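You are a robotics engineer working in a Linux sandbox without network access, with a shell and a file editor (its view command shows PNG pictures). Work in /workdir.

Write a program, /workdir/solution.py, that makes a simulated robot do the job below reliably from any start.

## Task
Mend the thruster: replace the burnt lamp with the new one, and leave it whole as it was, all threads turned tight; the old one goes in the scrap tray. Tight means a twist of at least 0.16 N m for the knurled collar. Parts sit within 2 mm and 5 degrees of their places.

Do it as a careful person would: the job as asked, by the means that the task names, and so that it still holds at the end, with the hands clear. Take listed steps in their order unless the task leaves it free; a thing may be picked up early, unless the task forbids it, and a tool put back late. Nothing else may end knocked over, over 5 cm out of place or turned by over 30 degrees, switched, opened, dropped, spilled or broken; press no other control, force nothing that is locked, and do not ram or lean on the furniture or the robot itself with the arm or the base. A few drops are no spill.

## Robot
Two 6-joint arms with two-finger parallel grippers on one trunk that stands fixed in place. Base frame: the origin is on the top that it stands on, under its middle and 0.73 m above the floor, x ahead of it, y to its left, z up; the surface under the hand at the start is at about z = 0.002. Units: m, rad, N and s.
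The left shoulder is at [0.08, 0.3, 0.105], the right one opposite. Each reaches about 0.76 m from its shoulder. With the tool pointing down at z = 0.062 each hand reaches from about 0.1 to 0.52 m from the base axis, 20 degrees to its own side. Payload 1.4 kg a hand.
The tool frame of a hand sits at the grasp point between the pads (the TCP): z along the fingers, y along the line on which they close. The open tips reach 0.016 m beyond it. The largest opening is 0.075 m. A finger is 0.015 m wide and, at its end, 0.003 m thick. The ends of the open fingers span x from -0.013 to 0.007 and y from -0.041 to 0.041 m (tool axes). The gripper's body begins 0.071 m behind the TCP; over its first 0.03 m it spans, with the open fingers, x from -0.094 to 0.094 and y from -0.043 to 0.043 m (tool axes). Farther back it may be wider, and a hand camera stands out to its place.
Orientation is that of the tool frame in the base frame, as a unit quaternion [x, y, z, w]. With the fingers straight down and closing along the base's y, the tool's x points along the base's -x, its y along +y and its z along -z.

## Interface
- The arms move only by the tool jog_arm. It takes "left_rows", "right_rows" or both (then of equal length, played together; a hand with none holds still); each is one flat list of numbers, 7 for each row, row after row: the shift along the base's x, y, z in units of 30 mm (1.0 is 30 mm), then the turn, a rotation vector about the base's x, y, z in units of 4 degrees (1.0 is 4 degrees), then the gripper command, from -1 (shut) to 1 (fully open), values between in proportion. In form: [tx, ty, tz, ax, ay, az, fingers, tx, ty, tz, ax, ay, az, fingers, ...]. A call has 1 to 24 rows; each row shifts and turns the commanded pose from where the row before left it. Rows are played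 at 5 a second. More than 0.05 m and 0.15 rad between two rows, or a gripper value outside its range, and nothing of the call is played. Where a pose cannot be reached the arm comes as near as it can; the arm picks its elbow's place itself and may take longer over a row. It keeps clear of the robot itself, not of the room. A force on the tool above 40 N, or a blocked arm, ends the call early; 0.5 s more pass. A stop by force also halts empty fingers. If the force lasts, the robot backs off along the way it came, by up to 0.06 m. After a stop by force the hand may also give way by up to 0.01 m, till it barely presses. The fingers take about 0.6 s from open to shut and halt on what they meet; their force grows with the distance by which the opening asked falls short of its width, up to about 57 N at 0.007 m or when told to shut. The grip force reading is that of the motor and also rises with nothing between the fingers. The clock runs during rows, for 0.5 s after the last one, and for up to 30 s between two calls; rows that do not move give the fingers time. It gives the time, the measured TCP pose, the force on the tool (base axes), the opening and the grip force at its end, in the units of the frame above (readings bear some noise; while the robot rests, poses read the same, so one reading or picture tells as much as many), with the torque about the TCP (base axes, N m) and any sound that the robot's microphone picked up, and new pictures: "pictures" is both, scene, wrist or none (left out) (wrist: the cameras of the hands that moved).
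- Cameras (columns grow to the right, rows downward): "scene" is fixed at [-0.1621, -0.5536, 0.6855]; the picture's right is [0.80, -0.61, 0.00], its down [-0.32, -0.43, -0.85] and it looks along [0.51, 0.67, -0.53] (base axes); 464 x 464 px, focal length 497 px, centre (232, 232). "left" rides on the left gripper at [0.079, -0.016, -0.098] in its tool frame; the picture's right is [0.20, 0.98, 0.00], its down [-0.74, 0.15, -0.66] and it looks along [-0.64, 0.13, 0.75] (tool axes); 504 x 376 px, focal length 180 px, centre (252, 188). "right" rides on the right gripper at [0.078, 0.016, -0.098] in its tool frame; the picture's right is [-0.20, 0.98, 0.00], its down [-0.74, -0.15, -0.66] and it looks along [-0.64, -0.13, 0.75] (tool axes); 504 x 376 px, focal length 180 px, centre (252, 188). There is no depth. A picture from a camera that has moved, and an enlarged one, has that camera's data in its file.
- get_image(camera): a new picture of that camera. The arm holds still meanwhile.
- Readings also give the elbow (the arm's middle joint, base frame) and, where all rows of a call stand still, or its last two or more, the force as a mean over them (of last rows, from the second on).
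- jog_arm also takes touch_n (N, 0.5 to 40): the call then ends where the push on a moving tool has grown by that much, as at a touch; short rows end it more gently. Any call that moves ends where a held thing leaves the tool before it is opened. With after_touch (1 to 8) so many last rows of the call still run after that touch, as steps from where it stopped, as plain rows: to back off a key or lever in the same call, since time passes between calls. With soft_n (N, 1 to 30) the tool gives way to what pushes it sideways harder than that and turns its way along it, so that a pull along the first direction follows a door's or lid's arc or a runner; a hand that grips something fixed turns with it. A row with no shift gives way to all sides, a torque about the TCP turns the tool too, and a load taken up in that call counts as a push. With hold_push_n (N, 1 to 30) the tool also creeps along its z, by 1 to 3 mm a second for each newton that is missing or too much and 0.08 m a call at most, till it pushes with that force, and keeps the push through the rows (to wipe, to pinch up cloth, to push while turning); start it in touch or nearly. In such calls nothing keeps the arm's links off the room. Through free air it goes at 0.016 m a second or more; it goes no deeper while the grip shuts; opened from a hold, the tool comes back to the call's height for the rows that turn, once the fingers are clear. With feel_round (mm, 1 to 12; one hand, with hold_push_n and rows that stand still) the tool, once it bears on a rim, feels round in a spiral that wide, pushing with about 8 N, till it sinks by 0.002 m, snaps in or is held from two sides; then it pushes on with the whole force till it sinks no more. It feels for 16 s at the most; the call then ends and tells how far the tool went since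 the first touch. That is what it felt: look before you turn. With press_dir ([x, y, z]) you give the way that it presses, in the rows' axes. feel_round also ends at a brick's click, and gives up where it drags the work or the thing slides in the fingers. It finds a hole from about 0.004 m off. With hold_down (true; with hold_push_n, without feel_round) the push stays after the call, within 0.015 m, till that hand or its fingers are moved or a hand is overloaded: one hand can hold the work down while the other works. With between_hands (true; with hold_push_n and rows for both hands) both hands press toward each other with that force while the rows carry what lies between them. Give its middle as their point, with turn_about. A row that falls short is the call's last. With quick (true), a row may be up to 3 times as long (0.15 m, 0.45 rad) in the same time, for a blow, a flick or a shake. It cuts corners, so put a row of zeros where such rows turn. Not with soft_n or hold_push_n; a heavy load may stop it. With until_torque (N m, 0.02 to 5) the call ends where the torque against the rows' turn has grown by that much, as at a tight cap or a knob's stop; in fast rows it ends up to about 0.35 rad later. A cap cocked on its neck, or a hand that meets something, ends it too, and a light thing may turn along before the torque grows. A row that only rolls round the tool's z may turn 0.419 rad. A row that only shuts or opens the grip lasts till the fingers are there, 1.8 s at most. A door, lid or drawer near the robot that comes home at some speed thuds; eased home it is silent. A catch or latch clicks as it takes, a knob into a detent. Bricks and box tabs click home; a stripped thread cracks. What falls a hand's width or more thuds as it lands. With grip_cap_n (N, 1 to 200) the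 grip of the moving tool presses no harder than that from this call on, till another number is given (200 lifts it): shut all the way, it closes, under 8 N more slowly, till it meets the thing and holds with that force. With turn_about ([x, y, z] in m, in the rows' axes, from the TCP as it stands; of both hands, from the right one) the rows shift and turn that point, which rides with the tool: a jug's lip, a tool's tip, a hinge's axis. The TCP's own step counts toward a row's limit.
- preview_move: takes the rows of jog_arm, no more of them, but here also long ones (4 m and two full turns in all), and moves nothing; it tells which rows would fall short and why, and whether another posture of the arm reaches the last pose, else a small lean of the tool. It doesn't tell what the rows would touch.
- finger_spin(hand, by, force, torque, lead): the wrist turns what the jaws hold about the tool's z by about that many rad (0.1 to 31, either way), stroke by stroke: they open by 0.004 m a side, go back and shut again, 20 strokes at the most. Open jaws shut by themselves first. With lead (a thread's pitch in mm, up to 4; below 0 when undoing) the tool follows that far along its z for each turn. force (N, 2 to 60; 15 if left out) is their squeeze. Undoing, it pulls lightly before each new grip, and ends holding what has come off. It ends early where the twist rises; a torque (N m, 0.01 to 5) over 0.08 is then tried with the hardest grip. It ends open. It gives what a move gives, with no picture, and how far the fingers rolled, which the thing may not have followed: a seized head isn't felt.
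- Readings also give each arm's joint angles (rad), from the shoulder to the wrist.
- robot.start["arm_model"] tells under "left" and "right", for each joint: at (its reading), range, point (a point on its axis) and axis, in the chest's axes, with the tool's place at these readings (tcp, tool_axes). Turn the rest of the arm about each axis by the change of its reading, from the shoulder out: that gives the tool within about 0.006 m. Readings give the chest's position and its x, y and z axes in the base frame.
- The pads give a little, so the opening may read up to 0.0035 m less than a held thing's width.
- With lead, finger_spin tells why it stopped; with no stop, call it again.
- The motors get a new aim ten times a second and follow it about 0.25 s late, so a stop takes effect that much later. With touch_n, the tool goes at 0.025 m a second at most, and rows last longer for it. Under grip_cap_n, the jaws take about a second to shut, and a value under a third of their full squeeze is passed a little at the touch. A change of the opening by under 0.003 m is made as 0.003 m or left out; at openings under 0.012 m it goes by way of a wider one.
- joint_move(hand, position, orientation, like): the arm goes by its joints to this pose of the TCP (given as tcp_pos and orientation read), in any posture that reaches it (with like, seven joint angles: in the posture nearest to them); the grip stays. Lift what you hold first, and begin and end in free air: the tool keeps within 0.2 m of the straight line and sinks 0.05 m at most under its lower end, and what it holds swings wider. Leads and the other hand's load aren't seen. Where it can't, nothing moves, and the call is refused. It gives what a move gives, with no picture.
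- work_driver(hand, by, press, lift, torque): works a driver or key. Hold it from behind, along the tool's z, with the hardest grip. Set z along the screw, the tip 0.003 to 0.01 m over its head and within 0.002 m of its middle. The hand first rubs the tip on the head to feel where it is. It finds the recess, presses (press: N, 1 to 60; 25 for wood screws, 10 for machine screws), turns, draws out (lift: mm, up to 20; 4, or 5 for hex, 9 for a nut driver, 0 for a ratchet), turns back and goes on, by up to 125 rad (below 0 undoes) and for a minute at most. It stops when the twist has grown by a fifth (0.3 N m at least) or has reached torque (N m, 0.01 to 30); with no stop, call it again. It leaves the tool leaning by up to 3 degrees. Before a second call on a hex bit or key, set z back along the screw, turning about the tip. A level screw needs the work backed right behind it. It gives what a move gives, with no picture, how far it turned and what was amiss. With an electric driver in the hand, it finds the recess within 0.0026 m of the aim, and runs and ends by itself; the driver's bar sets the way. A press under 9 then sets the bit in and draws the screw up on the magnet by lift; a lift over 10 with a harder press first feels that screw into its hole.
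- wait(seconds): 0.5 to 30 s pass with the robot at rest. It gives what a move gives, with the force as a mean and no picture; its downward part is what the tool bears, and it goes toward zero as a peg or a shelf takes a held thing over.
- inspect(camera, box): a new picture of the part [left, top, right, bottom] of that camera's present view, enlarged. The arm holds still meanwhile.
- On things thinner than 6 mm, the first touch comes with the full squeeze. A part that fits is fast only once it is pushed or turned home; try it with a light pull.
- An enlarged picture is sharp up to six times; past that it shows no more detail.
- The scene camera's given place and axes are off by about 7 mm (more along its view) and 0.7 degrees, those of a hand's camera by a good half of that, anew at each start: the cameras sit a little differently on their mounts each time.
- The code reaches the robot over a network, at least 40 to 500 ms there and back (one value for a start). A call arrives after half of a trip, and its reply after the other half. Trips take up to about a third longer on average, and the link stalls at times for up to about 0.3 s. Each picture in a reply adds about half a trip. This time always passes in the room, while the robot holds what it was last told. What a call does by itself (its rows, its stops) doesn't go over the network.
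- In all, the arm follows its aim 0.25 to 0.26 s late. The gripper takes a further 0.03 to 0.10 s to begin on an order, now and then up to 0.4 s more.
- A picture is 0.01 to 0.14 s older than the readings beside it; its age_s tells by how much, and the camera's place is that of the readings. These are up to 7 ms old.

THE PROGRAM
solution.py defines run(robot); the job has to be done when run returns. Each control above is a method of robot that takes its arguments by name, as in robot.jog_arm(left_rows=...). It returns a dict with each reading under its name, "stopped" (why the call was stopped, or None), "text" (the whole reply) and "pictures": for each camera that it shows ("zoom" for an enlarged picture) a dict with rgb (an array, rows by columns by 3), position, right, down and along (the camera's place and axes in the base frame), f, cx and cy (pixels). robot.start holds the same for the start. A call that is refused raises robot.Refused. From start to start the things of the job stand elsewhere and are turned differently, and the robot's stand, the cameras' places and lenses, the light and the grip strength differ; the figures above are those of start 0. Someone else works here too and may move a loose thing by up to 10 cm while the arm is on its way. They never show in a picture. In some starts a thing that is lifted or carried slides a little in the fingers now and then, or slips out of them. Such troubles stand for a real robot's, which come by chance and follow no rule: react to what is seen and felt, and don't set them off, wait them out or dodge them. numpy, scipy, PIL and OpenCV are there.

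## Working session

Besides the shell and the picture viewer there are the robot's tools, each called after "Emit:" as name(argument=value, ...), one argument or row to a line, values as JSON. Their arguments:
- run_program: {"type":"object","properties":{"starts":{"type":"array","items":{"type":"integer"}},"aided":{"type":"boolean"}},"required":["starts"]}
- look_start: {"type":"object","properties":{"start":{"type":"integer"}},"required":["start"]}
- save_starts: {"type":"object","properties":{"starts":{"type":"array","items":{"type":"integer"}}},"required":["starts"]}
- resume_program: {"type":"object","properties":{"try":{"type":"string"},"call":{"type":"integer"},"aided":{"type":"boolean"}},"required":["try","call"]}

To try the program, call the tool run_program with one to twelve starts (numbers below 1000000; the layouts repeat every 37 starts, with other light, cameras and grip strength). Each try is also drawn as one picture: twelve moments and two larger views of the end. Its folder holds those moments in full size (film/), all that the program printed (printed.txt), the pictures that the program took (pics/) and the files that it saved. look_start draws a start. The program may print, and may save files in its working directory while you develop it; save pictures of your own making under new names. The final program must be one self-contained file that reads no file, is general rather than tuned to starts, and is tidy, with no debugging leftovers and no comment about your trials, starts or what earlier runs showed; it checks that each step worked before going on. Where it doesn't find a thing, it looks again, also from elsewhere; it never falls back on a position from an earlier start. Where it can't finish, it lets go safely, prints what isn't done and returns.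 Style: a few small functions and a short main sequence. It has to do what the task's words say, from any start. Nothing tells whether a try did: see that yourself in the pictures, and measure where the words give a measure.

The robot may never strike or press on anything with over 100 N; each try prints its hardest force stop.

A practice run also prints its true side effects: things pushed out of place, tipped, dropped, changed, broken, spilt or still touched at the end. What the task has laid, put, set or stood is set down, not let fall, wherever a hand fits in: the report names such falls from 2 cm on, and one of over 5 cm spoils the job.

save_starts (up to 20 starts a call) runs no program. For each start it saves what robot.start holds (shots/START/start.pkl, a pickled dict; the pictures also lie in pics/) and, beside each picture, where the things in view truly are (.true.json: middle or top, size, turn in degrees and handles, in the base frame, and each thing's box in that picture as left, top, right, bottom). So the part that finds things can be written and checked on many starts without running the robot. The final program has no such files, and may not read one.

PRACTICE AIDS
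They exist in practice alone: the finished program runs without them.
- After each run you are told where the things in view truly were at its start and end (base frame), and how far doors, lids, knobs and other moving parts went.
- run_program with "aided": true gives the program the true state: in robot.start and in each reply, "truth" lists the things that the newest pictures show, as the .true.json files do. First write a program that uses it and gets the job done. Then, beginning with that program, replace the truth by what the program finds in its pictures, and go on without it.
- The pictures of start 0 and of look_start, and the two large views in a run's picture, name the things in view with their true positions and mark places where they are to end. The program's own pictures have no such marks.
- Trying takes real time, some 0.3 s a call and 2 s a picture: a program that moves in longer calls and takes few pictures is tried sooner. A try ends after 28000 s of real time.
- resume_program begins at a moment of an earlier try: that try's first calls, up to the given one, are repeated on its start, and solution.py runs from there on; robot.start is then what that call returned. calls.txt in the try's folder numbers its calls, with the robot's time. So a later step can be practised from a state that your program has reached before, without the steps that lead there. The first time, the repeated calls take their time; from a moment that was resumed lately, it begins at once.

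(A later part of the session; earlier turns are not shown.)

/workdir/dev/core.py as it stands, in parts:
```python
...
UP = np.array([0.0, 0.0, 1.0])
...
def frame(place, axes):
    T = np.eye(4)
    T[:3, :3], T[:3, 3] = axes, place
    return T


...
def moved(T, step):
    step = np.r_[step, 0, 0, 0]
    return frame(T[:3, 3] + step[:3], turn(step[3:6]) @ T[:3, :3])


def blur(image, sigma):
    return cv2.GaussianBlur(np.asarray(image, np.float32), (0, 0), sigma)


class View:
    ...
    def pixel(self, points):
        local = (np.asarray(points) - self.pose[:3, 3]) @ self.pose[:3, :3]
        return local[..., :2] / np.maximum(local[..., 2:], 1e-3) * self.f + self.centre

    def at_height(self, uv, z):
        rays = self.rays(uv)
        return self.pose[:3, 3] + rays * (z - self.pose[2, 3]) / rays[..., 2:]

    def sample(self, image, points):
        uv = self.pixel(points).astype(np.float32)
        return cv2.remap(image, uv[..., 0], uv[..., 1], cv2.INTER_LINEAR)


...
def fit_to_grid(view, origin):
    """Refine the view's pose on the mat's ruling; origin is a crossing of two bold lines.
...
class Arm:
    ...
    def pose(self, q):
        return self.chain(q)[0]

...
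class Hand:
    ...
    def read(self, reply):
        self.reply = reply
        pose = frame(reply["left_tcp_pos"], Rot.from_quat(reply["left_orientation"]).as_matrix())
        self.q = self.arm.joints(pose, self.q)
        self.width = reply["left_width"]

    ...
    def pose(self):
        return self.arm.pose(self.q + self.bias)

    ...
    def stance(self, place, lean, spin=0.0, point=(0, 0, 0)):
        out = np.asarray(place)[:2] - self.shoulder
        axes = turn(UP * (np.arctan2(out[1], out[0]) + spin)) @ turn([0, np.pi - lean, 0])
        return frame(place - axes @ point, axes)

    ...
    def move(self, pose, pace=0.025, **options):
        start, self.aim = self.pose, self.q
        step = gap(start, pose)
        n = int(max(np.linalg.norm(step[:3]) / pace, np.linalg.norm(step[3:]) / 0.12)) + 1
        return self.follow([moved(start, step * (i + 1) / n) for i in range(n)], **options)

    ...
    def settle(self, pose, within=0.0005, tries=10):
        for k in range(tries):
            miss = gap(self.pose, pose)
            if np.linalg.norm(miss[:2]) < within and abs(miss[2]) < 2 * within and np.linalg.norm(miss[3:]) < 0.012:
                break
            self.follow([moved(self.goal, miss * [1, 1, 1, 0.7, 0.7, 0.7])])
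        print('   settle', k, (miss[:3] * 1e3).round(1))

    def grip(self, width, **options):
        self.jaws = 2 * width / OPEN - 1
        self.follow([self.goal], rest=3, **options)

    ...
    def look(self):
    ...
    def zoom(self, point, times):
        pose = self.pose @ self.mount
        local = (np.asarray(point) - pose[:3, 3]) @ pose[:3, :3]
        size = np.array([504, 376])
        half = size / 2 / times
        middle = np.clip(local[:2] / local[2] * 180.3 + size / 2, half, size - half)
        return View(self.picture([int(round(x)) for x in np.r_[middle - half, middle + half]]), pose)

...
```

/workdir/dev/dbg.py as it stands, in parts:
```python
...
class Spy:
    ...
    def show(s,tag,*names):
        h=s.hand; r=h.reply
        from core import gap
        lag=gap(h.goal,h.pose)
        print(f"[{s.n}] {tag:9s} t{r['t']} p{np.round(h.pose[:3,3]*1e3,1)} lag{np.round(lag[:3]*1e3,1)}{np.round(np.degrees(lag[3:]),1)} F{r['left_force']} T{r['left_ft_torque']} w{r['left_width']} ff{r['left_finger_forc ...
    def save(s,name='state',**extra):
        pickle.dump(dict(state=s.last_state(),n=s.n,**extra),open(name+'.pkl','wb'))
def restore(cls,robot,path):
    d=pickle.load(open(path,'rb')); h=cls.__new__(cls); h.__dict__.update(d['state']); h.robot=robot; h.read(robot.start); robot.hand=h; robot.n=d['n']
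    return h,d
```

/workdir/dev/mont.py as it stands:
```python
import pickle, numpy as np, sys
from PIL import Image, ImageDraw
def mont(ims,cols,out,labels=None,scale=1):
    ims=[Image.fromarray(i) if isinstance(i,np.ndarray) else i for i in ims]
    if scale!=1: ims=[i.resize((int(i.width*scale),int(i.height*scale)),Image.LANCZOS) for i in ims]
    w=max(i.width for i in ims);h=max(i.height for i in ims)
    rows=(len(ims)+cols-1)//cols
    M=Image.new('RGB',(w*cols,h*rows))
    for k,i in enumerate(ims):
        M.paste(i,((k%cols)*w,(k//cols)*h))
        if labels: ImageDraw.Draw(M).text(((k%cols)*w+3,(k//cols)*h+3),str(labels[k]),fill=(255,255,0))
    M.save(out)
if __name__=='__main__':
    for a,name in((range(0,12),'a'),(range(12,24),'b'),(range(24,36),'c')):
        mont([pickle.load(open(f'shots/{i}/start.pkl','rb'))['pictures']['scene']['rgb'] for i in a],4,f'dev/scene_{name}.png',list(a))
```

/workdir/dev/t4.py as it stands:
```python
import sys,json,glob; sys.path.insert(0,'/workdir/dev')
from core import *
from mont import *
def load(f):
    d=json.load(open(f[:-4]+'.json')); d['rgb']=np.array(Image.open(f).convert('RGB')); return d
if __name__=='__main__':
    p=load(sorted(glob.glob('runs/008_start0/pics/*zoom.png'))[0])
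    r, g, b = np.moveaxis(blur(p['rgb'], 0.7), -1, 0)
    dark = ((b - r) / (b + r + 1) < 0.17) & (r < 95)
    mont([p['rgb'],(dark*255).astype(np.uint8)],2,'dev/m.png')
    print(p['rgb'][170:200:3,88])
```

View /workdir/dev/m2.png

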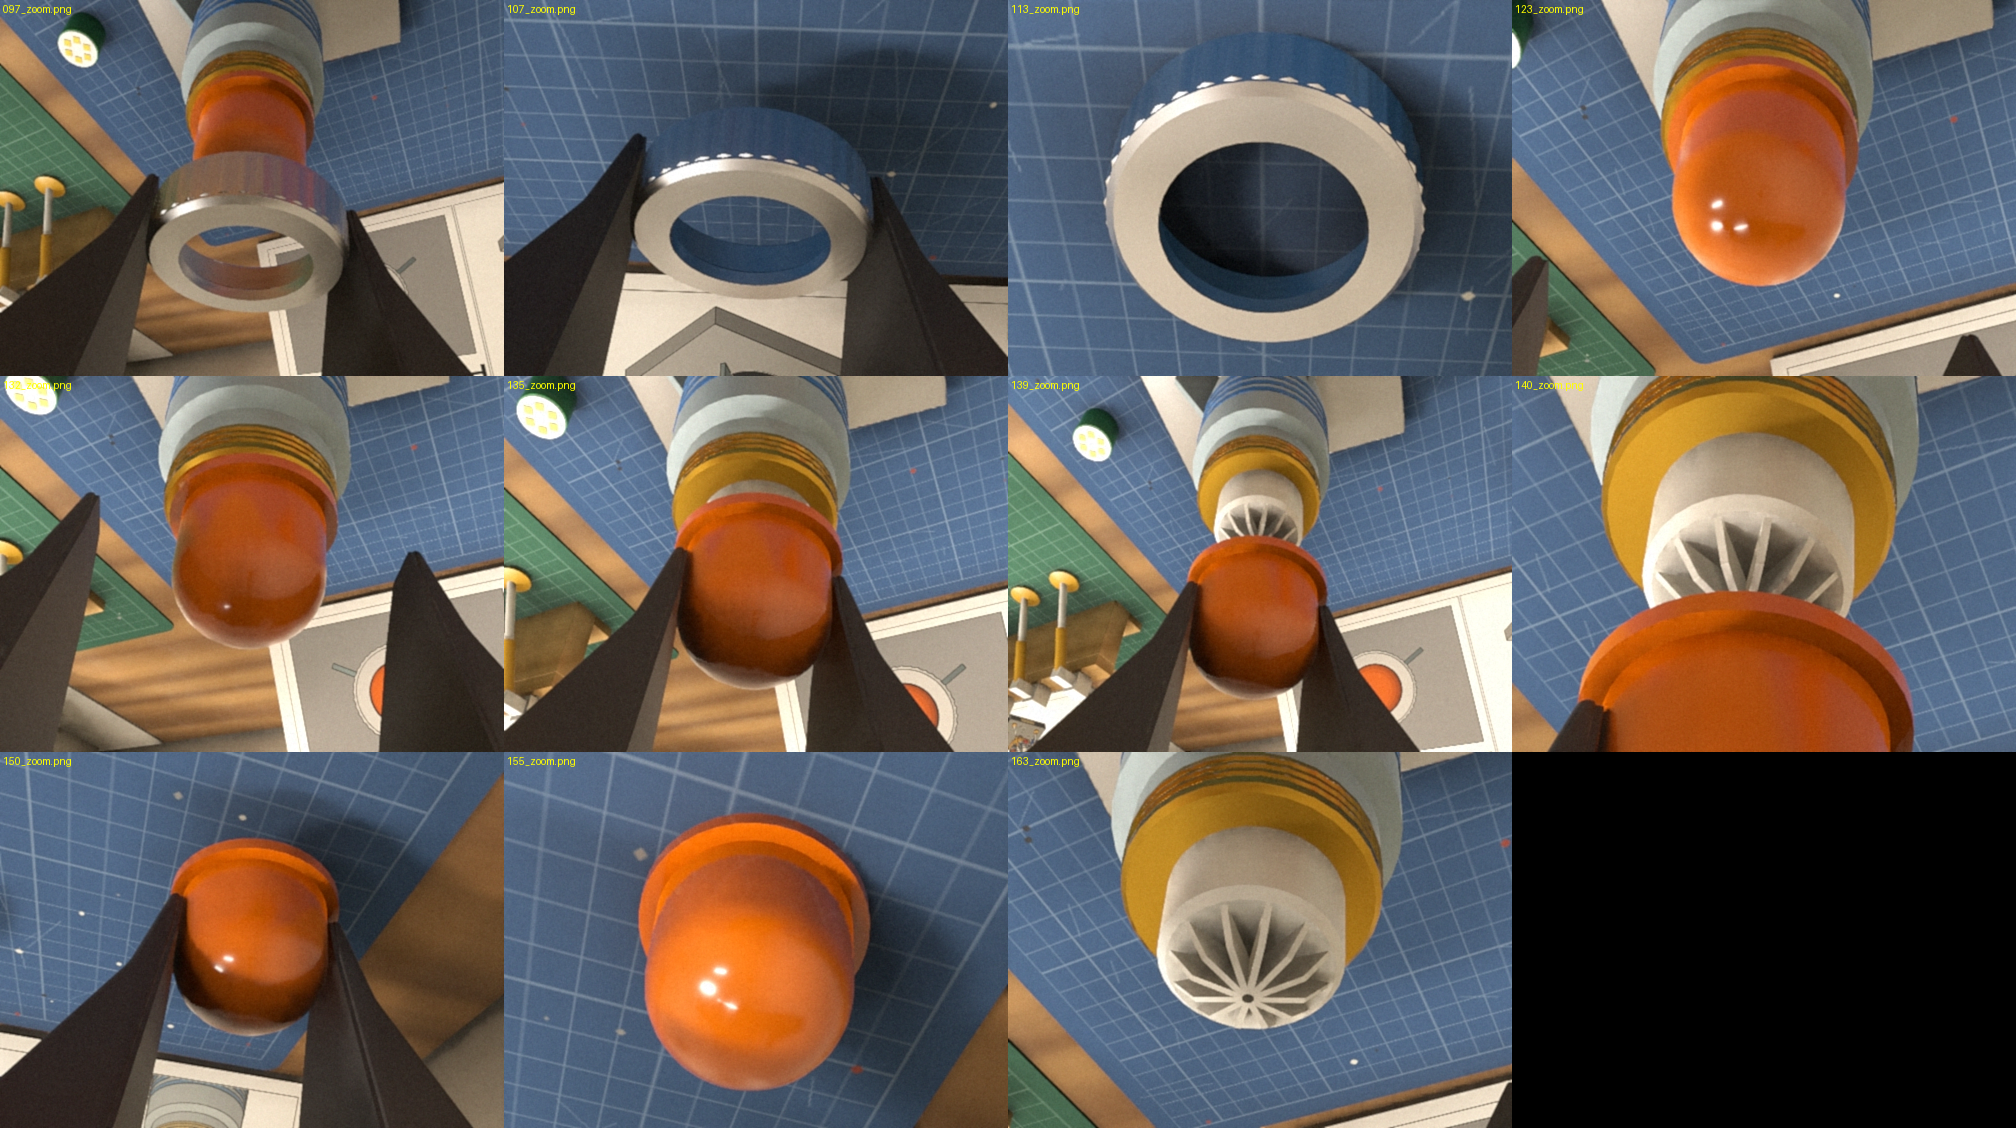

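```bash
cd /workdir; cat > dev/meas.py <<'EOF'
import sys,glob; sys.path.insert(0,'/workdir/dev')
from t4 import *
def pair(run,a,b):
    v=View(load(glob.glob(f'runs/{run}*/pics/{a:03d}_left.png')[0]))
    off=fit_to_grid(v,np.array([0.03,0.02])); v.pose[:2,3]-=off
    return View(load(glob.glob(f'runs/{run}*/pics/{b:03d}_zoom.png')[0]),v.pose)
def unwrap(v,c,z,R=0.032,n=640):
    t=np.linspace(-R,R,n); X,Y=np.meshgrid(t,t,indexing='ij')
    return v.sample(v.rgb,np.dstack([c[0]+X,c[1]+Y,0*X+z]))
if __name__=='__main__':
    import pickle
    V=dict(collar=pair('011',112,113),dome=pair('011',154,155),cage=pair('012',185,186),burnt=pair('012',173,174),socket=pair('012',210,211),cage_on=pair('011',137,140),held_dome=pair('011',137,139),held_collar=pair('011',95,97),collar2=pair('011',95,96))
    pickle.dump(V,open('dev/views.pkl','wb'))
    for k,v in V.items(): print(k,v.pose[:3,3],v.f,v.centre)
    mont([v.rgb for v in list(V.values())[:6]],3,'dev/m.png',scale=1.3)
EOF
python3 dev/meas.py; cat runs/011_start0/pics/113_zoom.json; cat runs/011_start0/pics/112_left.json; python3 -c "
import json;print(json.load(open('shots/0/pics/000_scene.true.json')))" | head -c 2500
```

```text
{"position": [0.3518, 0.2248, 0.1494], "right": [-0.0332, 0.9993, -0.019], "down": [0.6249, 0.0355, 0.7799], "along": [0.7801, 0.014, -0.6256], "f": 899.9, "cx": 259.5, "cy": 494.9, "age_s": 0.115}{"position": [0.3518, 0.2248, 0.1493], "right": [-0.0332, 0.9993, -0.0189], "down": [0.625, 0.0355, 0.7798], "along": [0.78, 0.014, -0.6257], "f": 180.3, "cx": 252.0, "cy": 188.0, "age_s": 0.11}{'time_s': 0.0, 'things': [{'name': 'thruster body', 'centre': [0.353, 0.081, 0.058], 'size': [0.12, 0.09, 0.112], 'yaw': -97.0, 'tilt': 0, 'foot_top_z': [0.002, 0.114], 'box': [211, 259, 278, 319]}, {'name': 'lamp',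 'centre': [0.339, -0.018, 0.012], 'size': [0.02, 0.02, 0.019], 'yaw': 142.0, 'tilt': 0, 'foot_top_z': [0.002, 0.021], 'box': [265, 314, 276, 328]}, {'name': 'thruster dome', 'centre': [0.353, 0.081, 0.132], 'size': [0.042, 0.042, 0.035], 'yaw': -97.0, 'tilt': 0, 'foot_top_z': [0.114, 0.149], 'box': [235, 236, 253, 254]}, {'name': 'knurled collar', 'centre': [0.353, 0.081, 0.114], 'size': [0.055, 0.055, 0.016], 'yaw': -97.0, 'tilt': 0, 'foot_top_z': [0.106, 0.122], 'box': [230, 244, 258, 264]}, {'name': 'scrap', 'top': [0.3, 0.283, 0.006], 'size': [0.094, 0.074], 'yaw': -90.0}, {'name': 'landing leg', 'centre': [0.441, -0.263, 0.044], 'size': [0.06, 0.02, 0.083], 'yaw': 180.0, 'tilt': 0, 'foot_top_z': [0.002, 0.086], 'box': [395, 333, 432, 388]}, {'name': 'landing leg', 'centre': [0.441, -0.219, 0.044], 'size': [0.06, 0.02, 0.083], 'yaw': -180.0, 'tilt': 0, 'foot_top_z': [0.002, 0.086], 'box': [375, 326, 397, 372]}, {'name': 'white fuel tank', 'centre': [0.34, -0.262, 0.024], 'size': [0.021, 0.021, 0.044], 'yaw': -90.0, 'tilt': 0, 'foot_top_z': [0.002, 0.047], 'box': [364, 385, 381, 412]}, {'name': 'orange fuel tank', 'centre': [0.34, -0.202, 0.024], 'size': [0.021, 0.021, 0.044], 'yaw': -90.0, 'tilt': 0, 'foot_top_z': [0.002, 0.047], 'box': [339, 365, 351, 389]}, {'name': 'scrap tray', 'centre': [0.3, 0.283, 0.013], 'size': [0.1, 0.08, 0.022], 'yaw': -90.0, 'tilt': 0, 'foot_top_z': [0.002, 0.024], 'box': [146, 239, 196, 276]}, {'name': 'landing leg', 'centre': [0.441, -0.175, 0.044], 'size': [0.06, 0.02, 0.083], 'yaw': -180.0, 'tilt': 0, 'foot_top_z': [0.002, 0.086], 'box': [357, 345, 368, 357]}, {'name': 'moon base', 'centre': [0.37, -0.412, 0.037], 'size': [0.19, 0.17, 0.069], 'yaw': -90.0, 'tilt': 0, 'foot_top_z': [0.002, 0.071], 'box': [376, 387, 464, 464]}, {'name':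 'orange fuel tank', 'centre': [0.27, -0.262, 0.024], 'size': [0.021, 0.021, 0.044], 'yaw': -90.0, 'tilt': 0, 'foot_top_z': [0.002, 0.047], 'box': [334, 408, 351, 436]}, {'name': 'landing leg', 'centre': [0.441, -0.131, 0.044], 'size': [0.06, 0.02, 0.083], 'yaw': -180.0, 'tilt': 0, 'foot_top_z': [0.002, 0.086]}, {'name': 'leaflet', 'centre': [0.64, 0.198, 0.133], 'size': [0.42, 0.193, 0.265], 'yaw': -89.0, 'tilt': 0, 'foot_top_z': [0.0, 0.265], 'box': [223, 103, 405, 262]}, {'nTraceback (most recent call last):
  File "/workdir/dev/meas.py", line 12, in <module>
    V=dict(collar=pair('011',112,113),dome=pair('011',154,155),cage=pair('012',185,186),burnt=pair('012',173,174),socket=pair('012',210,211),cage_on=pair('011',137,140),held_dome=pair('011',137,139),held_collar=pair('011',95,97),collar2=pair('011',95,96))
                                                                                                                                                                                                                   ~~~~^^^^^^^^^^^^^
  File "/workdir/dev/meas.py", line 4, in pair
    v=View(load(glob.glob(f'runs/{run}*/pics/{a:03d}_left.png')[0]))
                ~~~~~~~~~~~~~~~~~~~~~~~~~~~~~~~~~~~~~~~~~~~~~~~^^^
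IndexError: list index out of range
```

```bash
cd /workdir; sed -i "s/,held_collar=pair('011',95,97),collar2=pair('011',95,96))/)/" dev/meas.py; python3 dev/meas.py
cat > dev/see.py <<'EOF'
from core import *

# Outlines of the round parts as (radius, height) in mm, from the foot's rim up and inward.
SHAPES = {
    "collar": [(27, 0), (27, 14.5), (25.5, 16), (18.3, 16), (18.3, 13)],
    "dome": [(21, 0), (21, 3), (17.6, 3)] + [(17.6 * np.cos(a), 18 + 17 * np.sin(a)) for a in np.radians(range(0, 91, 10))],
    "cage": [(14.8, 0), (14.8, 13.5), (13, 13.5)],
    "lamp": [(9.7, 0), (9.7, 18), (0, 18)],
    "neck": [(22, -8), (22, -1), (21, 0), (10.3, 0), (10.3, -5)],
}


def hidden(shape, local, eye):
    """Which points, given like the eye in a part's frame, lie behind that part."""
    outer = shape[:shape[:, 1].argmax() + 1]
    way = (eye - local) / np.linalg.norm(eye - local, axis=1, keepdims=True)
    path = local[:, None] + way[:, None] * np.geomspace(0.001, 0.08, 50)[:, None]
    solid = np.interp(path[..., 2], outer[:, 1], outer[:, 0], left=0, right=0)
    return (np.hypot(path[..., 0], path[..., 1]) < solid - 0.0002).any(1)


def outline(name, pose, eye):
    """Points on a part's visible rims and flanks, with their directions, in the part's frame."""
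    shape = np.array(SHAPES[name]) / 1000
    eye = (eye - pose[:3, 3]) @ pose[:3, :3]
    ring = lambda r, z, a: np.c_[r * np.cos(a), r * np.sin(a), z + 0 * a]
    slope = np.unwrap(np.arctan2(*np.diff(shape, axis=0).T[::-1]))
    points, tangents = [], []
    for i, (r, z) in enumerate(shape[:-1]):
        if i == 0 or abs(slope[i] - slope[i - 1]) > 0.5:
            a = np.linspace(0, 2 * np.pi, int(r * 6000), endpoint=False)
            points.append(ring(r, z, a))
            tangents.append(ring(1, 0, a + np.pi / 2))
        dr, dz = shape[i + 1] - shape[i]
        facing = (r + (eye[2] - z) * dr / dz) / np.hypot(*eye[:2]) if dz > 0 else 2
        n = int(np.hypot(dr, dz) * 1000) + 1
        for side in (-1, 1) if abs(facing) < 1 else ():
            t, a = (np.arange(n) + 0.5) / n, np.full(n, np.arctan2(eye[1], eye[0]) + side * np.arccos(facing))
            points.append(ring(r + dr * t, z + dz * t, a))
            tangents.append(ring(dr, dz, a) / np.hypot(dr, dz))
    points, tangents = np.vstack(points), np.vstack(tangents)
    seen = ~hidden(shape, points, eye)
    return points[seen], tangents[seen]
EOF
cat > dev/t5.py <<'EOF'
import sys,pickle; sys.path.insert(0,'/workdir/dev')
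from see import *
from mont import *
V=pickle.load(open('dev/views.pkl','rb'))
def circ(v,c,r,a0=0,a1=360,free=True,reach=6):
    # fit one circle: returns centre xy at fixed z, radius
    g=[cv2.Sobel(blur(v.rgb,0.8),cv2.CV_32F,*d)/8 for d in((1,0),(0,1))]
    e=v.pose[:3,3]-c; a=np.radians(np.arange(a0,a1,2.))+np.arctan2(e[1],e[0])
    P=lambda s: c+np.c_[s[0]+s[2]*np.cos(a),s[1]+s[2]*np.sin(a),0*a]
    s=np.array([0,0,r])
    for R in (reach,4,2):
        uv=v.pixel(P(s)); t=np.gradient(uv,axis=0); n=np.c_[t[:,1],-t[:,0]]; n/=np.linalg.norm(n,axis=1)[:,None]
        o=np.arange(-R,R+.01,.1); q=(uv[:,None]+n[:,None]*o[:,None]).astype(np.float32)
        G=np.linalg.norm(sum(cv2.remap(g[i],q[...,0],q[...,1],cv2.INTER_CUBIC)*n[:,None,i,None] for i in(0,1)),axis=-1)
        tgt=uv+n*o[G.argmax(1)][:,None]
        res=least_squares(lambda s:((v.pixel(P(s))-tgt)*n).sum(1),s,loss='cauchy',f_scale=.4,x_scale=1e-3); s=res.x
    return c+np.r_[s[:2],0],s[2],np.median(abs(res.fun))
def side(v,c,R=0.03,Z=(-0.012,0.04),k=16000):
    # warp picture onto the vertical plane through the axis which faces the camera, and the one along the view
    e=v.pose[:3,3]-c; e[2]=0; e/=np.linalg.norm(e)
    r,z=np.meshgrid(np.arange(-R,R,1/k),np.arange(Z[1],Z[0],-1/k))
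    return v.sample(v.rgb,c+r[...,None]*np.cross(UP,e)+z[...,None]*UP)
if __name__=='__main__':
    for k,uv,z in(('collar',(256,227),0.018),('cage',(250,215),0.0155),('burnt',(237,185),0.124),('socket',(233,170),0.114)):
        print(k,V[k].at_height(np.array(uv),z))
    v=V['collar']; c=v.at_height(np.array([256,222]),0.018)
    print(circ(v,c,0.018,reach=14)); c=circ(v,c,0.018,reach=14)[0]; print(circ(v,c,0.0255,80,280))
    v=V['socket']; c=v.at_height(np.array([233,182]),0.114)
    print(circ(v,c,0.0103,reach=12)); c=circ(v,c,0.0103,reach=12)[0]; print(circ(v,c,0.021,-130,130))
    v=V['burnt']; c=v.at_height(np.array([237,192]),0.1235)
    print(circ(v,c,0.0097,reach=12))
    v=V['cage']; c=v.at_height(np.array([250,212]),0.016)
    print(circ(v,c,0.0148,reach=12))
EOF
python3 dev/t5.py
```

```text
collar [0.35094903 0.22804173 0.14371268] 899.9 [259.  494.4]
dome [0.30365868 0.30805605 0.14496044] 892.2 [249.  494.2]
cage [0.3198177  0.27285834 0.13993853] 1076.3 [263.4 518.7]
burnt [0.26653031 0.13076418 0.25225969] 1082.0 [257.5 535.5]
socket [0.26581237 0.13071192 0.23585432] 1076.3 [257.5 506.8]
cage_on [0.26569811 0.13011881 0.25130797] 1076.3 [245.5 524.7]
held_dome [0.26569811 0.13011881 0.25130797] 449.1 [254.  288.3]
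collar [0.45173347 0.22113118 0.018     ]
cage [0.42059039 0.28055586 0.0155    ]
burnt [0.35192839 0.07931095 0.124     ]
socket [0.34970384 0.08006691 0.114     ]
(array([0.453454  , 0.22092526, 0.018     ]), np.float64(0.018175007106815414), np.float64(0.09585267598992216))
(array([0.45353954, 0.22089959, 0.018     ]), np.float64(0.025891991427479086), np.float64(0.09477871852992176))
(array([0.35300317, 0.078358  , 0.114     ]), np.float64(0.010246690402248482), np.float64(0.19351491173748997))
(array([0.35311716, 0.07825961, 0.114     ]), np.float64(0.02104032960988368), np.float64(0.44926226961283))
(array([0.35378673, 0.07816623, 0.1235    ]), np.float64(0.009668615290600806), np.float64(0.12281409864082865))
(array([0.42128909, 0.28048652, 0.016     ]), np.float64(0.015007909720647548), np.float64(0.10481480177592604))
```

View /workdir/dev/m.png

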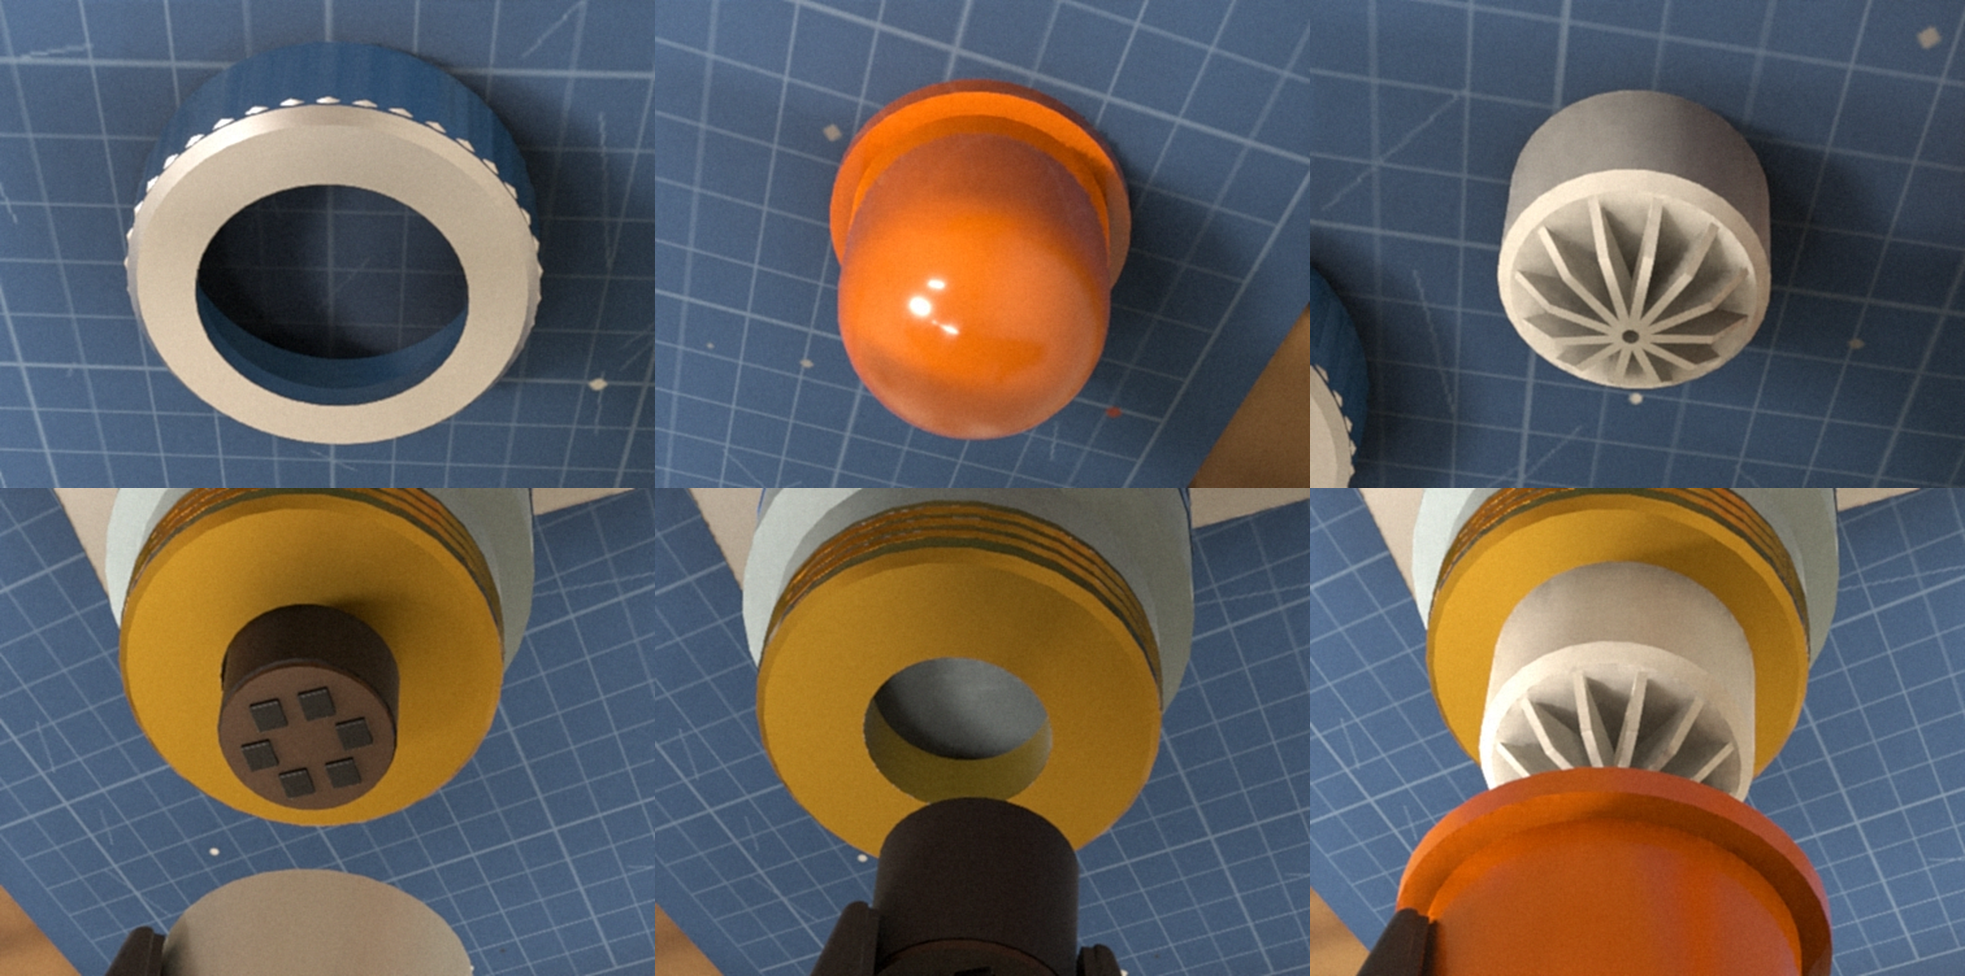

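```bash
cd /workdir; cat >> dev/see.py <<'EOF'


def apply(pose, points):
    return np.asarray(points) @ pose[:3, :3].T + pose[:3, 3]


def lookup(image, uv):
    uv = uv.astype(np.float32)
    return cv2.remap(image, uv[..., 0], uv[..., 1], cv2.INTER_LINEAR)


def edges(view, sigma, uv, normals):
    """The picture's change of colour across an outline, at the pixels uv[point, trial]."""
    soft = blur(np.sqrt(view.rgb + 10.0) * 20, sigma)
    across, down = (lookup(cv2.Sobel(soft, cv2.CV_32F, *way) / 8, uv) for way in ((1, 0), (0, 1)))
    nx, ny = normals.T[:, :, None, None]
    square, aslant = np.linalg.norm(across * nx + down * ny, axis=-1), np.linalg.norm(down * nx - across * ny, axis=-1)
    return np.maximum(square - 0.7 * aslant, 0) * sigma


def trace(view, name, pose, others):
    """A part's outline as far as the view shows it: points in the part's frame, their pixels and normals."""
    eye = view.pose[:3, 3]
    points, tangents = outline(name, pose, eye)
    uv = view.pixel(apply(pose, points))
    along = view.pixel(apply(pose, points + 1e-4 * tangents)) - uv
    seen = ((uv > 2) & (uv < np.array(view.rgb.shape[1::-1]) - 3)).all(1)
    for other, place in others:
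        back = np.linalg.inv(place)
        seen &= ~hidden(np.array(SHAPES[other]) / 1000, apply(back @ pose, points), apply(back, eye))
    normals = along[:, ::-1] * [1, -1] / np.linalg.norm(along, axis=1, keepdims=True)
    return points[seen], uv[seen], normals[seen]


def fit_part(view, name, pose, reach, spread=(1, 1, 0, 0, 0, 0), others=()):
    """Lay a part's outline on the picture's edges, up to reach from the given pose.
    Returns the pose and the share of the outline that was found."""
    scale = view.f / np.linalg.norm(pose[:3, 3] - view.pose[:3, 3])
    first, step, spread = pose, np.zeros(6), np.array(spread, float)
    for window in (None, 5, 3, 2, 1.5):
        points, uv, normals = trace(view, name, pose, others)
        if len(points) < 40:
            return first, 0
        if window is None:
            pace = max(1.5, reach * scale / 20)
            ticks = np.arange(-reach * scale, reach * scale, pace)
            shifts = np.dstack(np.meshgrid(ticks, ticks)).reshape(-1, 2)
            strength = edges(view, pace, uv[:, None] + shifts, normals)
            goal, weight = uv + shifts[(strength / (strength + 6)).sum(0).argmax()], np.ones(len(uv))
        else:
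            offsets = np.arange(-window, window + 0.01, 0.125)
            strength = edges(view, 1.0, uv[:, None] + normals[:, None] * offsets[:, None], normals)
            best = (strength * np.exp(-0.5 * (offsets / window) ** 2 * (window > 2))).argmax(1)
            peak = strength.max(1) * (best > 0) * (best < len(offsets) - 1)
            goal, weight = uv + normals * offsets[best, None], np.clip(peak / 4 - 0.4, 0, 1)
        miss = lambda s: ((view.pixel(apply(moved(first, s * spread), points)) - goal) * normals).sum(1)
        step = least_squares(lambda s: np.r_[weight * miss(s), 0.5 * s], step, loss="cauchy",
                             f_scale=0.25 * (window or 100)).x
        pose = moved(first, step * spread)
    view.dbg = points, goal, normals, weight
    return pose, np.mean(np.minimum(3 * weight, 1) * (abs(miss(step)) < 0.8))
EOF
cat > dev/draw.py <<'EOF'
from see import *
from mont import *
def overlay(v,fits,k=2,text=''):
    im=cv2.resize(v.rgb,None,fx=k,fy=k,interpolation=cv2.INTER_CUBIC)
    for name,pose,*o in fits:
        _,uv,_=trace(v,name,pose,o[0] if o else ())
        for p in uv: cv2.circle(im,tuple(np.round(((p+.5)*k-.5)*16).astype(int)),int(12*k/2+6),(0,255,0),-1,cv2.LINE_AA,4)
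    if text: cv2.putText(im,text,(4,im.shape[0]-8),0,0.45*max(1,k*.7),(255,255,0),1,cv2.LINE_AA)
    return im
EOF
cat > dev/t6.py <<'EOF'
import sys,pickle,time; sys.path.insert(0,'/workdir/dev')
import see
from draw import *
np.set_printoptions(precision=2,suppress=True)
V=pickle.load(open('dev/views.pkl','rb'))
ims=[]
for k,name,p in(('collar','collar',[.455,.222,.002]),('dome','dome',[.401,.337,.002]),('cage','cage',[.42,.283,.002]),('burnt','lamp',[.353,.08,.105]),('socket','neck',[.353,.08,.114]),('cage_on','cage',[.353,.08,.114])):
    t=time.time(); T,s=fit_part(V[k],name,frame(p,np.eye(3)),0.008,[.01,.01,0,0,0,0]); t=time.time()-t
    T2,s2=fit_part(V[k],name,T,0.002,[.01,.01,.01,0.1,.1,0])
    print(k,T[:3,3]*1e3,round(s,2),round(t,2),gap(T,T2)*([1e3]*3+[57.3]*3),round(s2,2))
    ims.append(overlay(V[k],[(name,T)]))
mont(ims,3,'dev/m.png',scale=.66)
EOF
python3 dev/t6.py
```

```text
collar [453.14 220.93   2.  ] 0.32 0.41 [-1.26  0.1   2.02 -0.03  0.09  0.  ] 0.5
dome [402.53 329.86   2.  ] 0.51 0.2 [-0.64 -0.05  1.56  1.43 -0.71  0.  ] 0.51
cage [421.12 280.28   2.  ] 0.35 0.19 [-1.77  0.05  2.73 -0.12  0.42  0.  ] 0.97
burnt [354.12  77.97 105.  ] 0.44 0.12 [-3.45  1.74  3.83  0.5   2.82  0.  ] 0.53
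socket [353.01  78.33 114.  ] 0.55 0.23 [ 0.09 -0.06 -0.2   0.13  0.09  0.  ] 0.56
cage_on [353.11  79.42 114.  ] 0.32 0.16 [-1.65  0.67  2.65  0.28  0.69  0.  ] 0.71
```

View /workdir/dev/m.png

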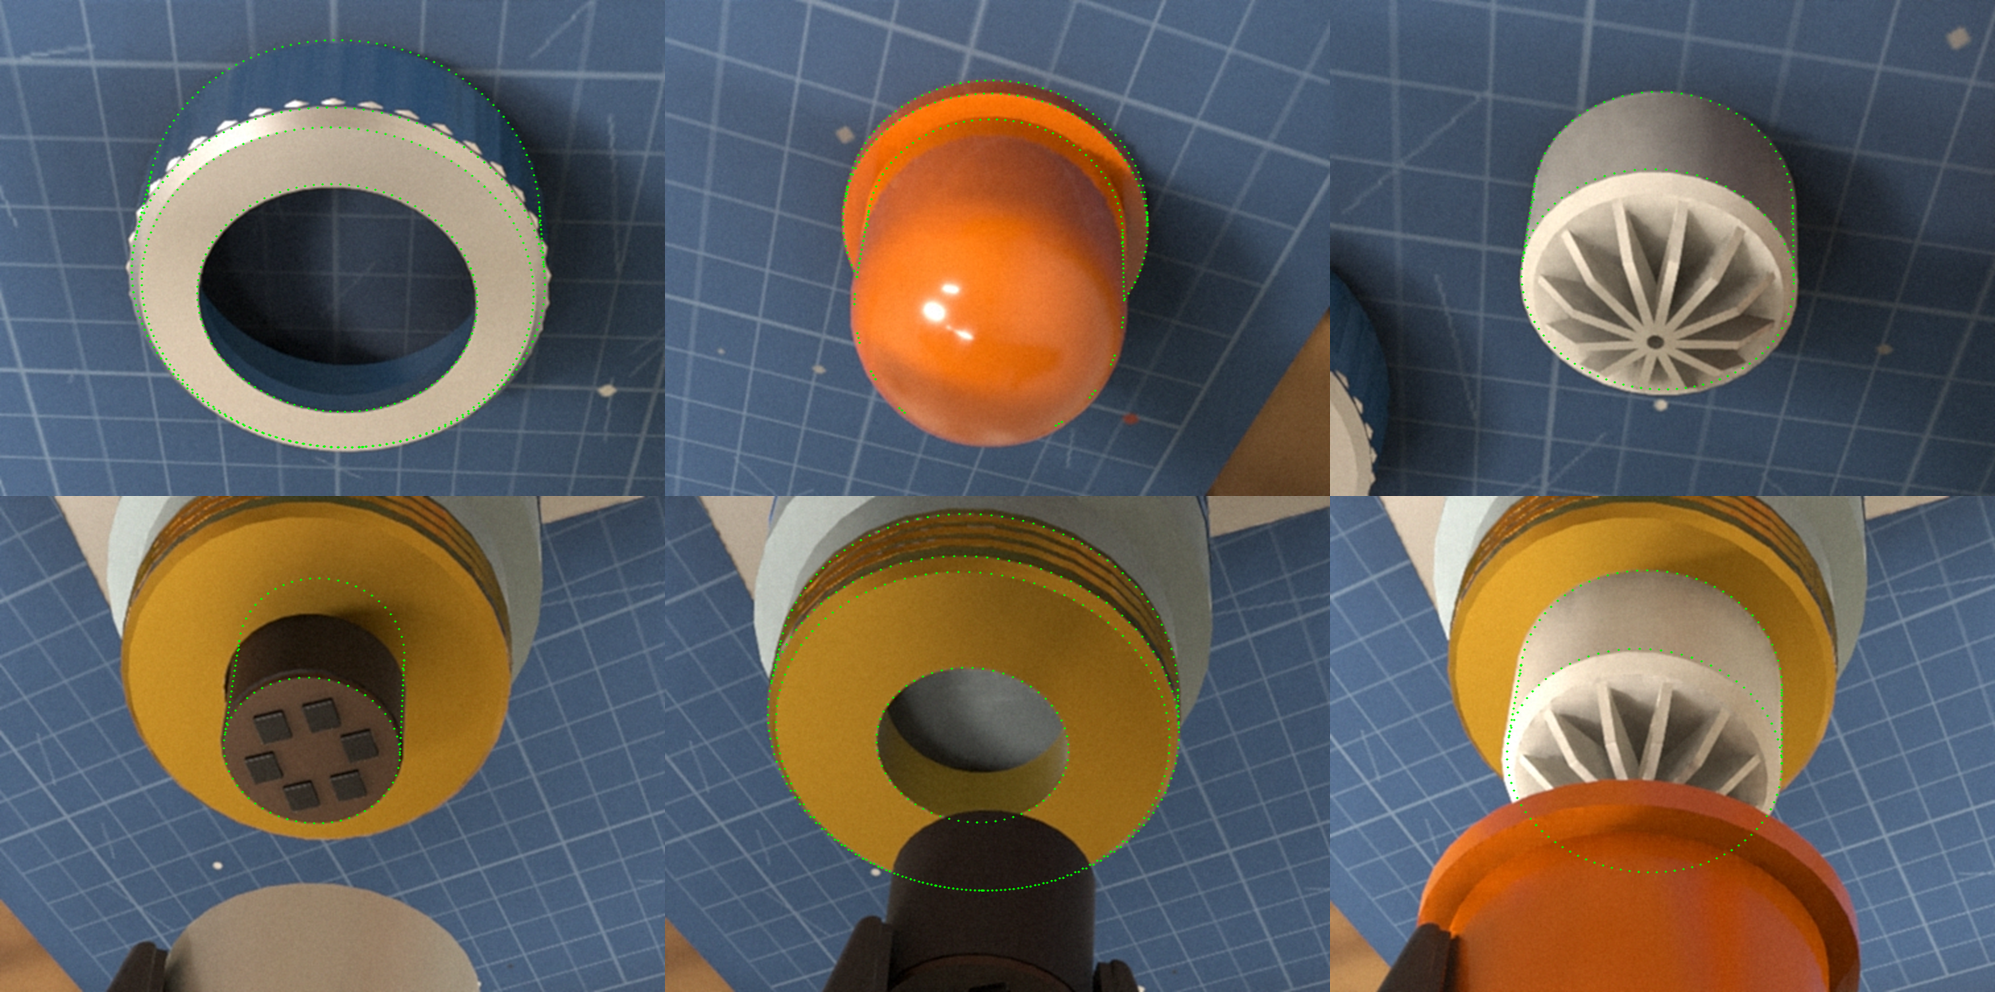

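```bash
cd /workdir; python3 - <<'EOF'
import re
s=open('dev/see.py').read()
a=s.index('def outline'); b=s.index('def apply')
s=s[:a]+'''def outline(name, pose, eye):
    """Points on a part's visible rims and flanks, with their directions, in the part's frame."""
    shape = np.array(SHAPES[name]) / 1000
    eye = (eye - pose[:3, 3]) @ pose[:3, :3]
    bearing, distance = np.arctan2(eye[1], eye[0]), np.hypot(*eye[:2])
    ring = lambda r, z, a: np.c_[r * np.cos(a + bearing), r * np.sin(a + bearing), z + 0 * a]
    points, tangents, last = [], [], np.array([1.0, 0.0])
    for (r, z), side in zip(shape, np.diff(shape, axis=0)):
        n, way = int(np.hypot(*side) * 1000 + 0.5), side / np.hypot(*side)
        a = np.linspace(0, 2 * np.pi, int(r * 6000), endpoint=False)
        faces = [dz * (distance * np.cos(a) - r) > dr * (eye[2] - z) for dr, dz in (last, way)]
        a = a[(faces[0] != faces[1]) | (last @ way < 0.6)]
        points.append(ring(r, z, a))
        tangents.append(ring(1, 0, a + np.pi / 2))
        grazing = (r + (eye[2] - z) * way[0] / way[1]) / distance if way[1] > 0 else 2
        for sign in (-1, 1) if n and abs(grazing) < 1 else ():
            t, a = (np.arange(n) + 0.5) / n, np.full(n, sign * np.arccos(grazing))
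            points.append(ring(r + side[0] * t, z + side[1] * t, a))
            tangents.append(ring(*way, a))
        last = way
    points, tangents = np.vstack(points), np.vstack(tangents)
    seen = ~hidden(shape, points, eye)
    return points[seen], tangents[seen]


'''+s[b:]
s=s.replace('range(0, 91, 10)','range(0, 91, 5)')
open('dev/see.py','w').write(s)
EOF
cat > solution.py <<'EOF'
import sys; sys.path.insert(0,'/workdir/dev')
from see import *
from dbg import *
rad=np.radians
def run(robot):
    robot=Spy(robot); h,d=restore(Hand,robot,'/workdir/runs/012_start0/state.pkl')
    c=d['c']; L=rad(15); PAD=np.array([0,0,0.016]); log=[]
    def go(xy,z,pace=0.025,lean=L,spin=0,**kw): 
        T=h.stance(np.r_[xy[:2],z],lean,spin,PAD); h.move(T,pace,**kw); return T
    def shot(name,p,times):
        v=h.look(); z=h.zoom(p,times); log.append((name,np.array(p),v.sure,z,v,robot.truth))
    tray=np.array([0.3,0.28])
    go(c,0.175); go(tray,0.175,lean=rad(18)); T=go(tray,0.06); shot('tray',np.r_[tray,0.006],2); h.settle(T); shot('held',(h.pose@[0,0,0.016,1])[:3],6)
    go(tray,0.006+0.0115-0.002,0.005); robot.show('down','burnt'); h.grip(0.03); robot.show('open','burnt')
    go(tray,0.06,0.01); shot('burnt',np.r_[tray,0.015],6); h.grip(OPEN)
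    for name,p,top in(('dome',[.4025,.330],.035),('cage',[.421,.280],.022),('collar',[.453,.221],.016)):
        for dz,lean,spin,back in((0.02,15,0,0),(0.05,0,0,-.01),(0.03,30,0,0),(0.04,10,35,-.02),(0.04,10,-45,-.02)):
            go(np.array(p)-[back,0],max(top+dz,0.055),lean=rad(lean),spin=rad(spin)); shot(name,np.r_[p,top/2],4.5 if name!='cage' else 6)
    go([.42,.2],0.175)
    for dz,lean,spin in((0.06,15,0),(0.03,15,0),(0.01,15,0),(0.02,15,50),(0.02,15,-50),(0.02,35,0)):
        go(c,0.114+dz,lean=rad(lean),spin=rad(spin)); shot('neck',np.r_[c[:2],0.112],4.5)
    go(c,0.175); p=[.339,-.021]; go(p,0.175,lean=rad(20))
    for dz,lean,spin in((0.06,15,0),(0.03,15,0),(0.01,15,0),(0.03,0,0),(0.03,30,0),(0.03,15,20)):
        go(p,0.021+dz,lean=rad(lean),spin=rad(spin)); shot('lamp',np.r_[p,0.01],6)
    go(p,0.06)
    pickle.dump(log,open('log.pkl','wb'))
    robot.save(c=c)
EOF
```

```text
(no output)
```

Emit:
resume_program(
  try="012_start0",
  call=175,
  aided=true,
)

```text
start 0: the program ran to its end; ended at 438 s after 99 calls; force stops 0; side effects: none; picture: runs/013_start0/film.png
truly, at the start (base frame, m): thruster body middle [0.353, 0.081, 0.058], turned -97.0 degrees; lamp middle [0.339, -0.018, 0.012], turned 142.0 degrees; thruster dome middle [0.353, 0.081, 0.132], turned -97.0 degrees; knurled collar middle [0.353, 0.081, 0.114], turned -97.0 degrees; scrap top [0.3, 0.283, 0.006], turned -90.0 degrees; landing leg middle [0.441, -0.263, 0.044], turned 180.0 degrees; landing leg middle [0.441, -0.219, 0.044], turned -180.0 degrees; white fuel tank middle [0.34, -0.262, 0.024], turned -90.0 degrees; orange fuel tank middle [0.34, -0.202, 0.024], turned -90.0 degrees; scrap tray middle [0.3, 0.283, 0.013], turned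 -90.0 degrees; landing leg middle [0.441, -0.175, 0.044], turned -180.0 degrees; moon base middle [0.37, -0.412, 0.037], turned -90.0 degrees; orange fuel tank middle [0.27, -0.262, 0.024], turned -90.0 degrees; landing leg middle [0.441, -0.131, 0.044], turned -180.0 degrees; leaflet middle [0.64, 0.198, 0.133], turned -89.0 degrees; leaflet middle [0.644, -0.442, 0.133], turned -90.0 degrees
truly, at the end (base frame, m): thruster body middle [0.353, 0.081, 0.058], turned -97.0 degrees; lamp middle [0.339, -0.018, 0.012], turned 142.0 degrees; vane cage middle [0.421, 0.283, 0.013], turned -64.0 degrees; thruster dome middle [0.401, 0.34, 0.02], turned -59.0 degrees; knurled collar middle [0.454, 0.224, 0.01], turned -17.0 degrees; burnt lamp middle [0.3, 0.282, 0.016], turned -66.0 degrees; scrap top [0.3, 0.283, 0.006], turned -90.0 degrees; landing leg middle [0.441, -0.263, 0.044], turned 180.0 degrees; landing leg middle [0.441, -0.219, 0.044], turned -180.0 degrees; white fuel tank middle [0.34, -0.262, 0.024], turned -90.0 degrees; white fuel tank middle [0.28, -0.137, 0.024], turned -90.0 degrees; orange fuel tank middle [0.34, -0.202, 0.024], turned -90.0 degrees; landing leg middle [0.441, -0.175, 0.044], turned -180.0 degrees; moon base middle [0.37, -0.412, 0.037], turned -90.0 degrees; landing leg middle [0.441, -0.131, 0.044], turned -180.0 degrees; orange fuel tank middle [0.27, -0.262, 0.024], turned -90.0 degrees
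   settle 1 [ 0.3 -0.3 -0.8]
[184] down      t326.0 p[296.1 279.1  36.4] lag[ 0.3 -1.3  5.5][-0.3 -0.  -0.2] F[-0.6, -0.3, 7.3] T[0.06, -0.03, 0.0] w0.0189 ff14.9 lamp[0.3, 0.282, 0.016]y-66t0
[185] open      t327.9 p[293.2 279.7  29.9] lag[-2.7 -0.7 -1. ][-0.2  0.7  0. ] F[-0.9, 0.1, 0.5] T[-0.01, -0.03, 0.0] w0.03 ff0.0 lamp[0.3, 0.282, 0.016]y-66t0
```

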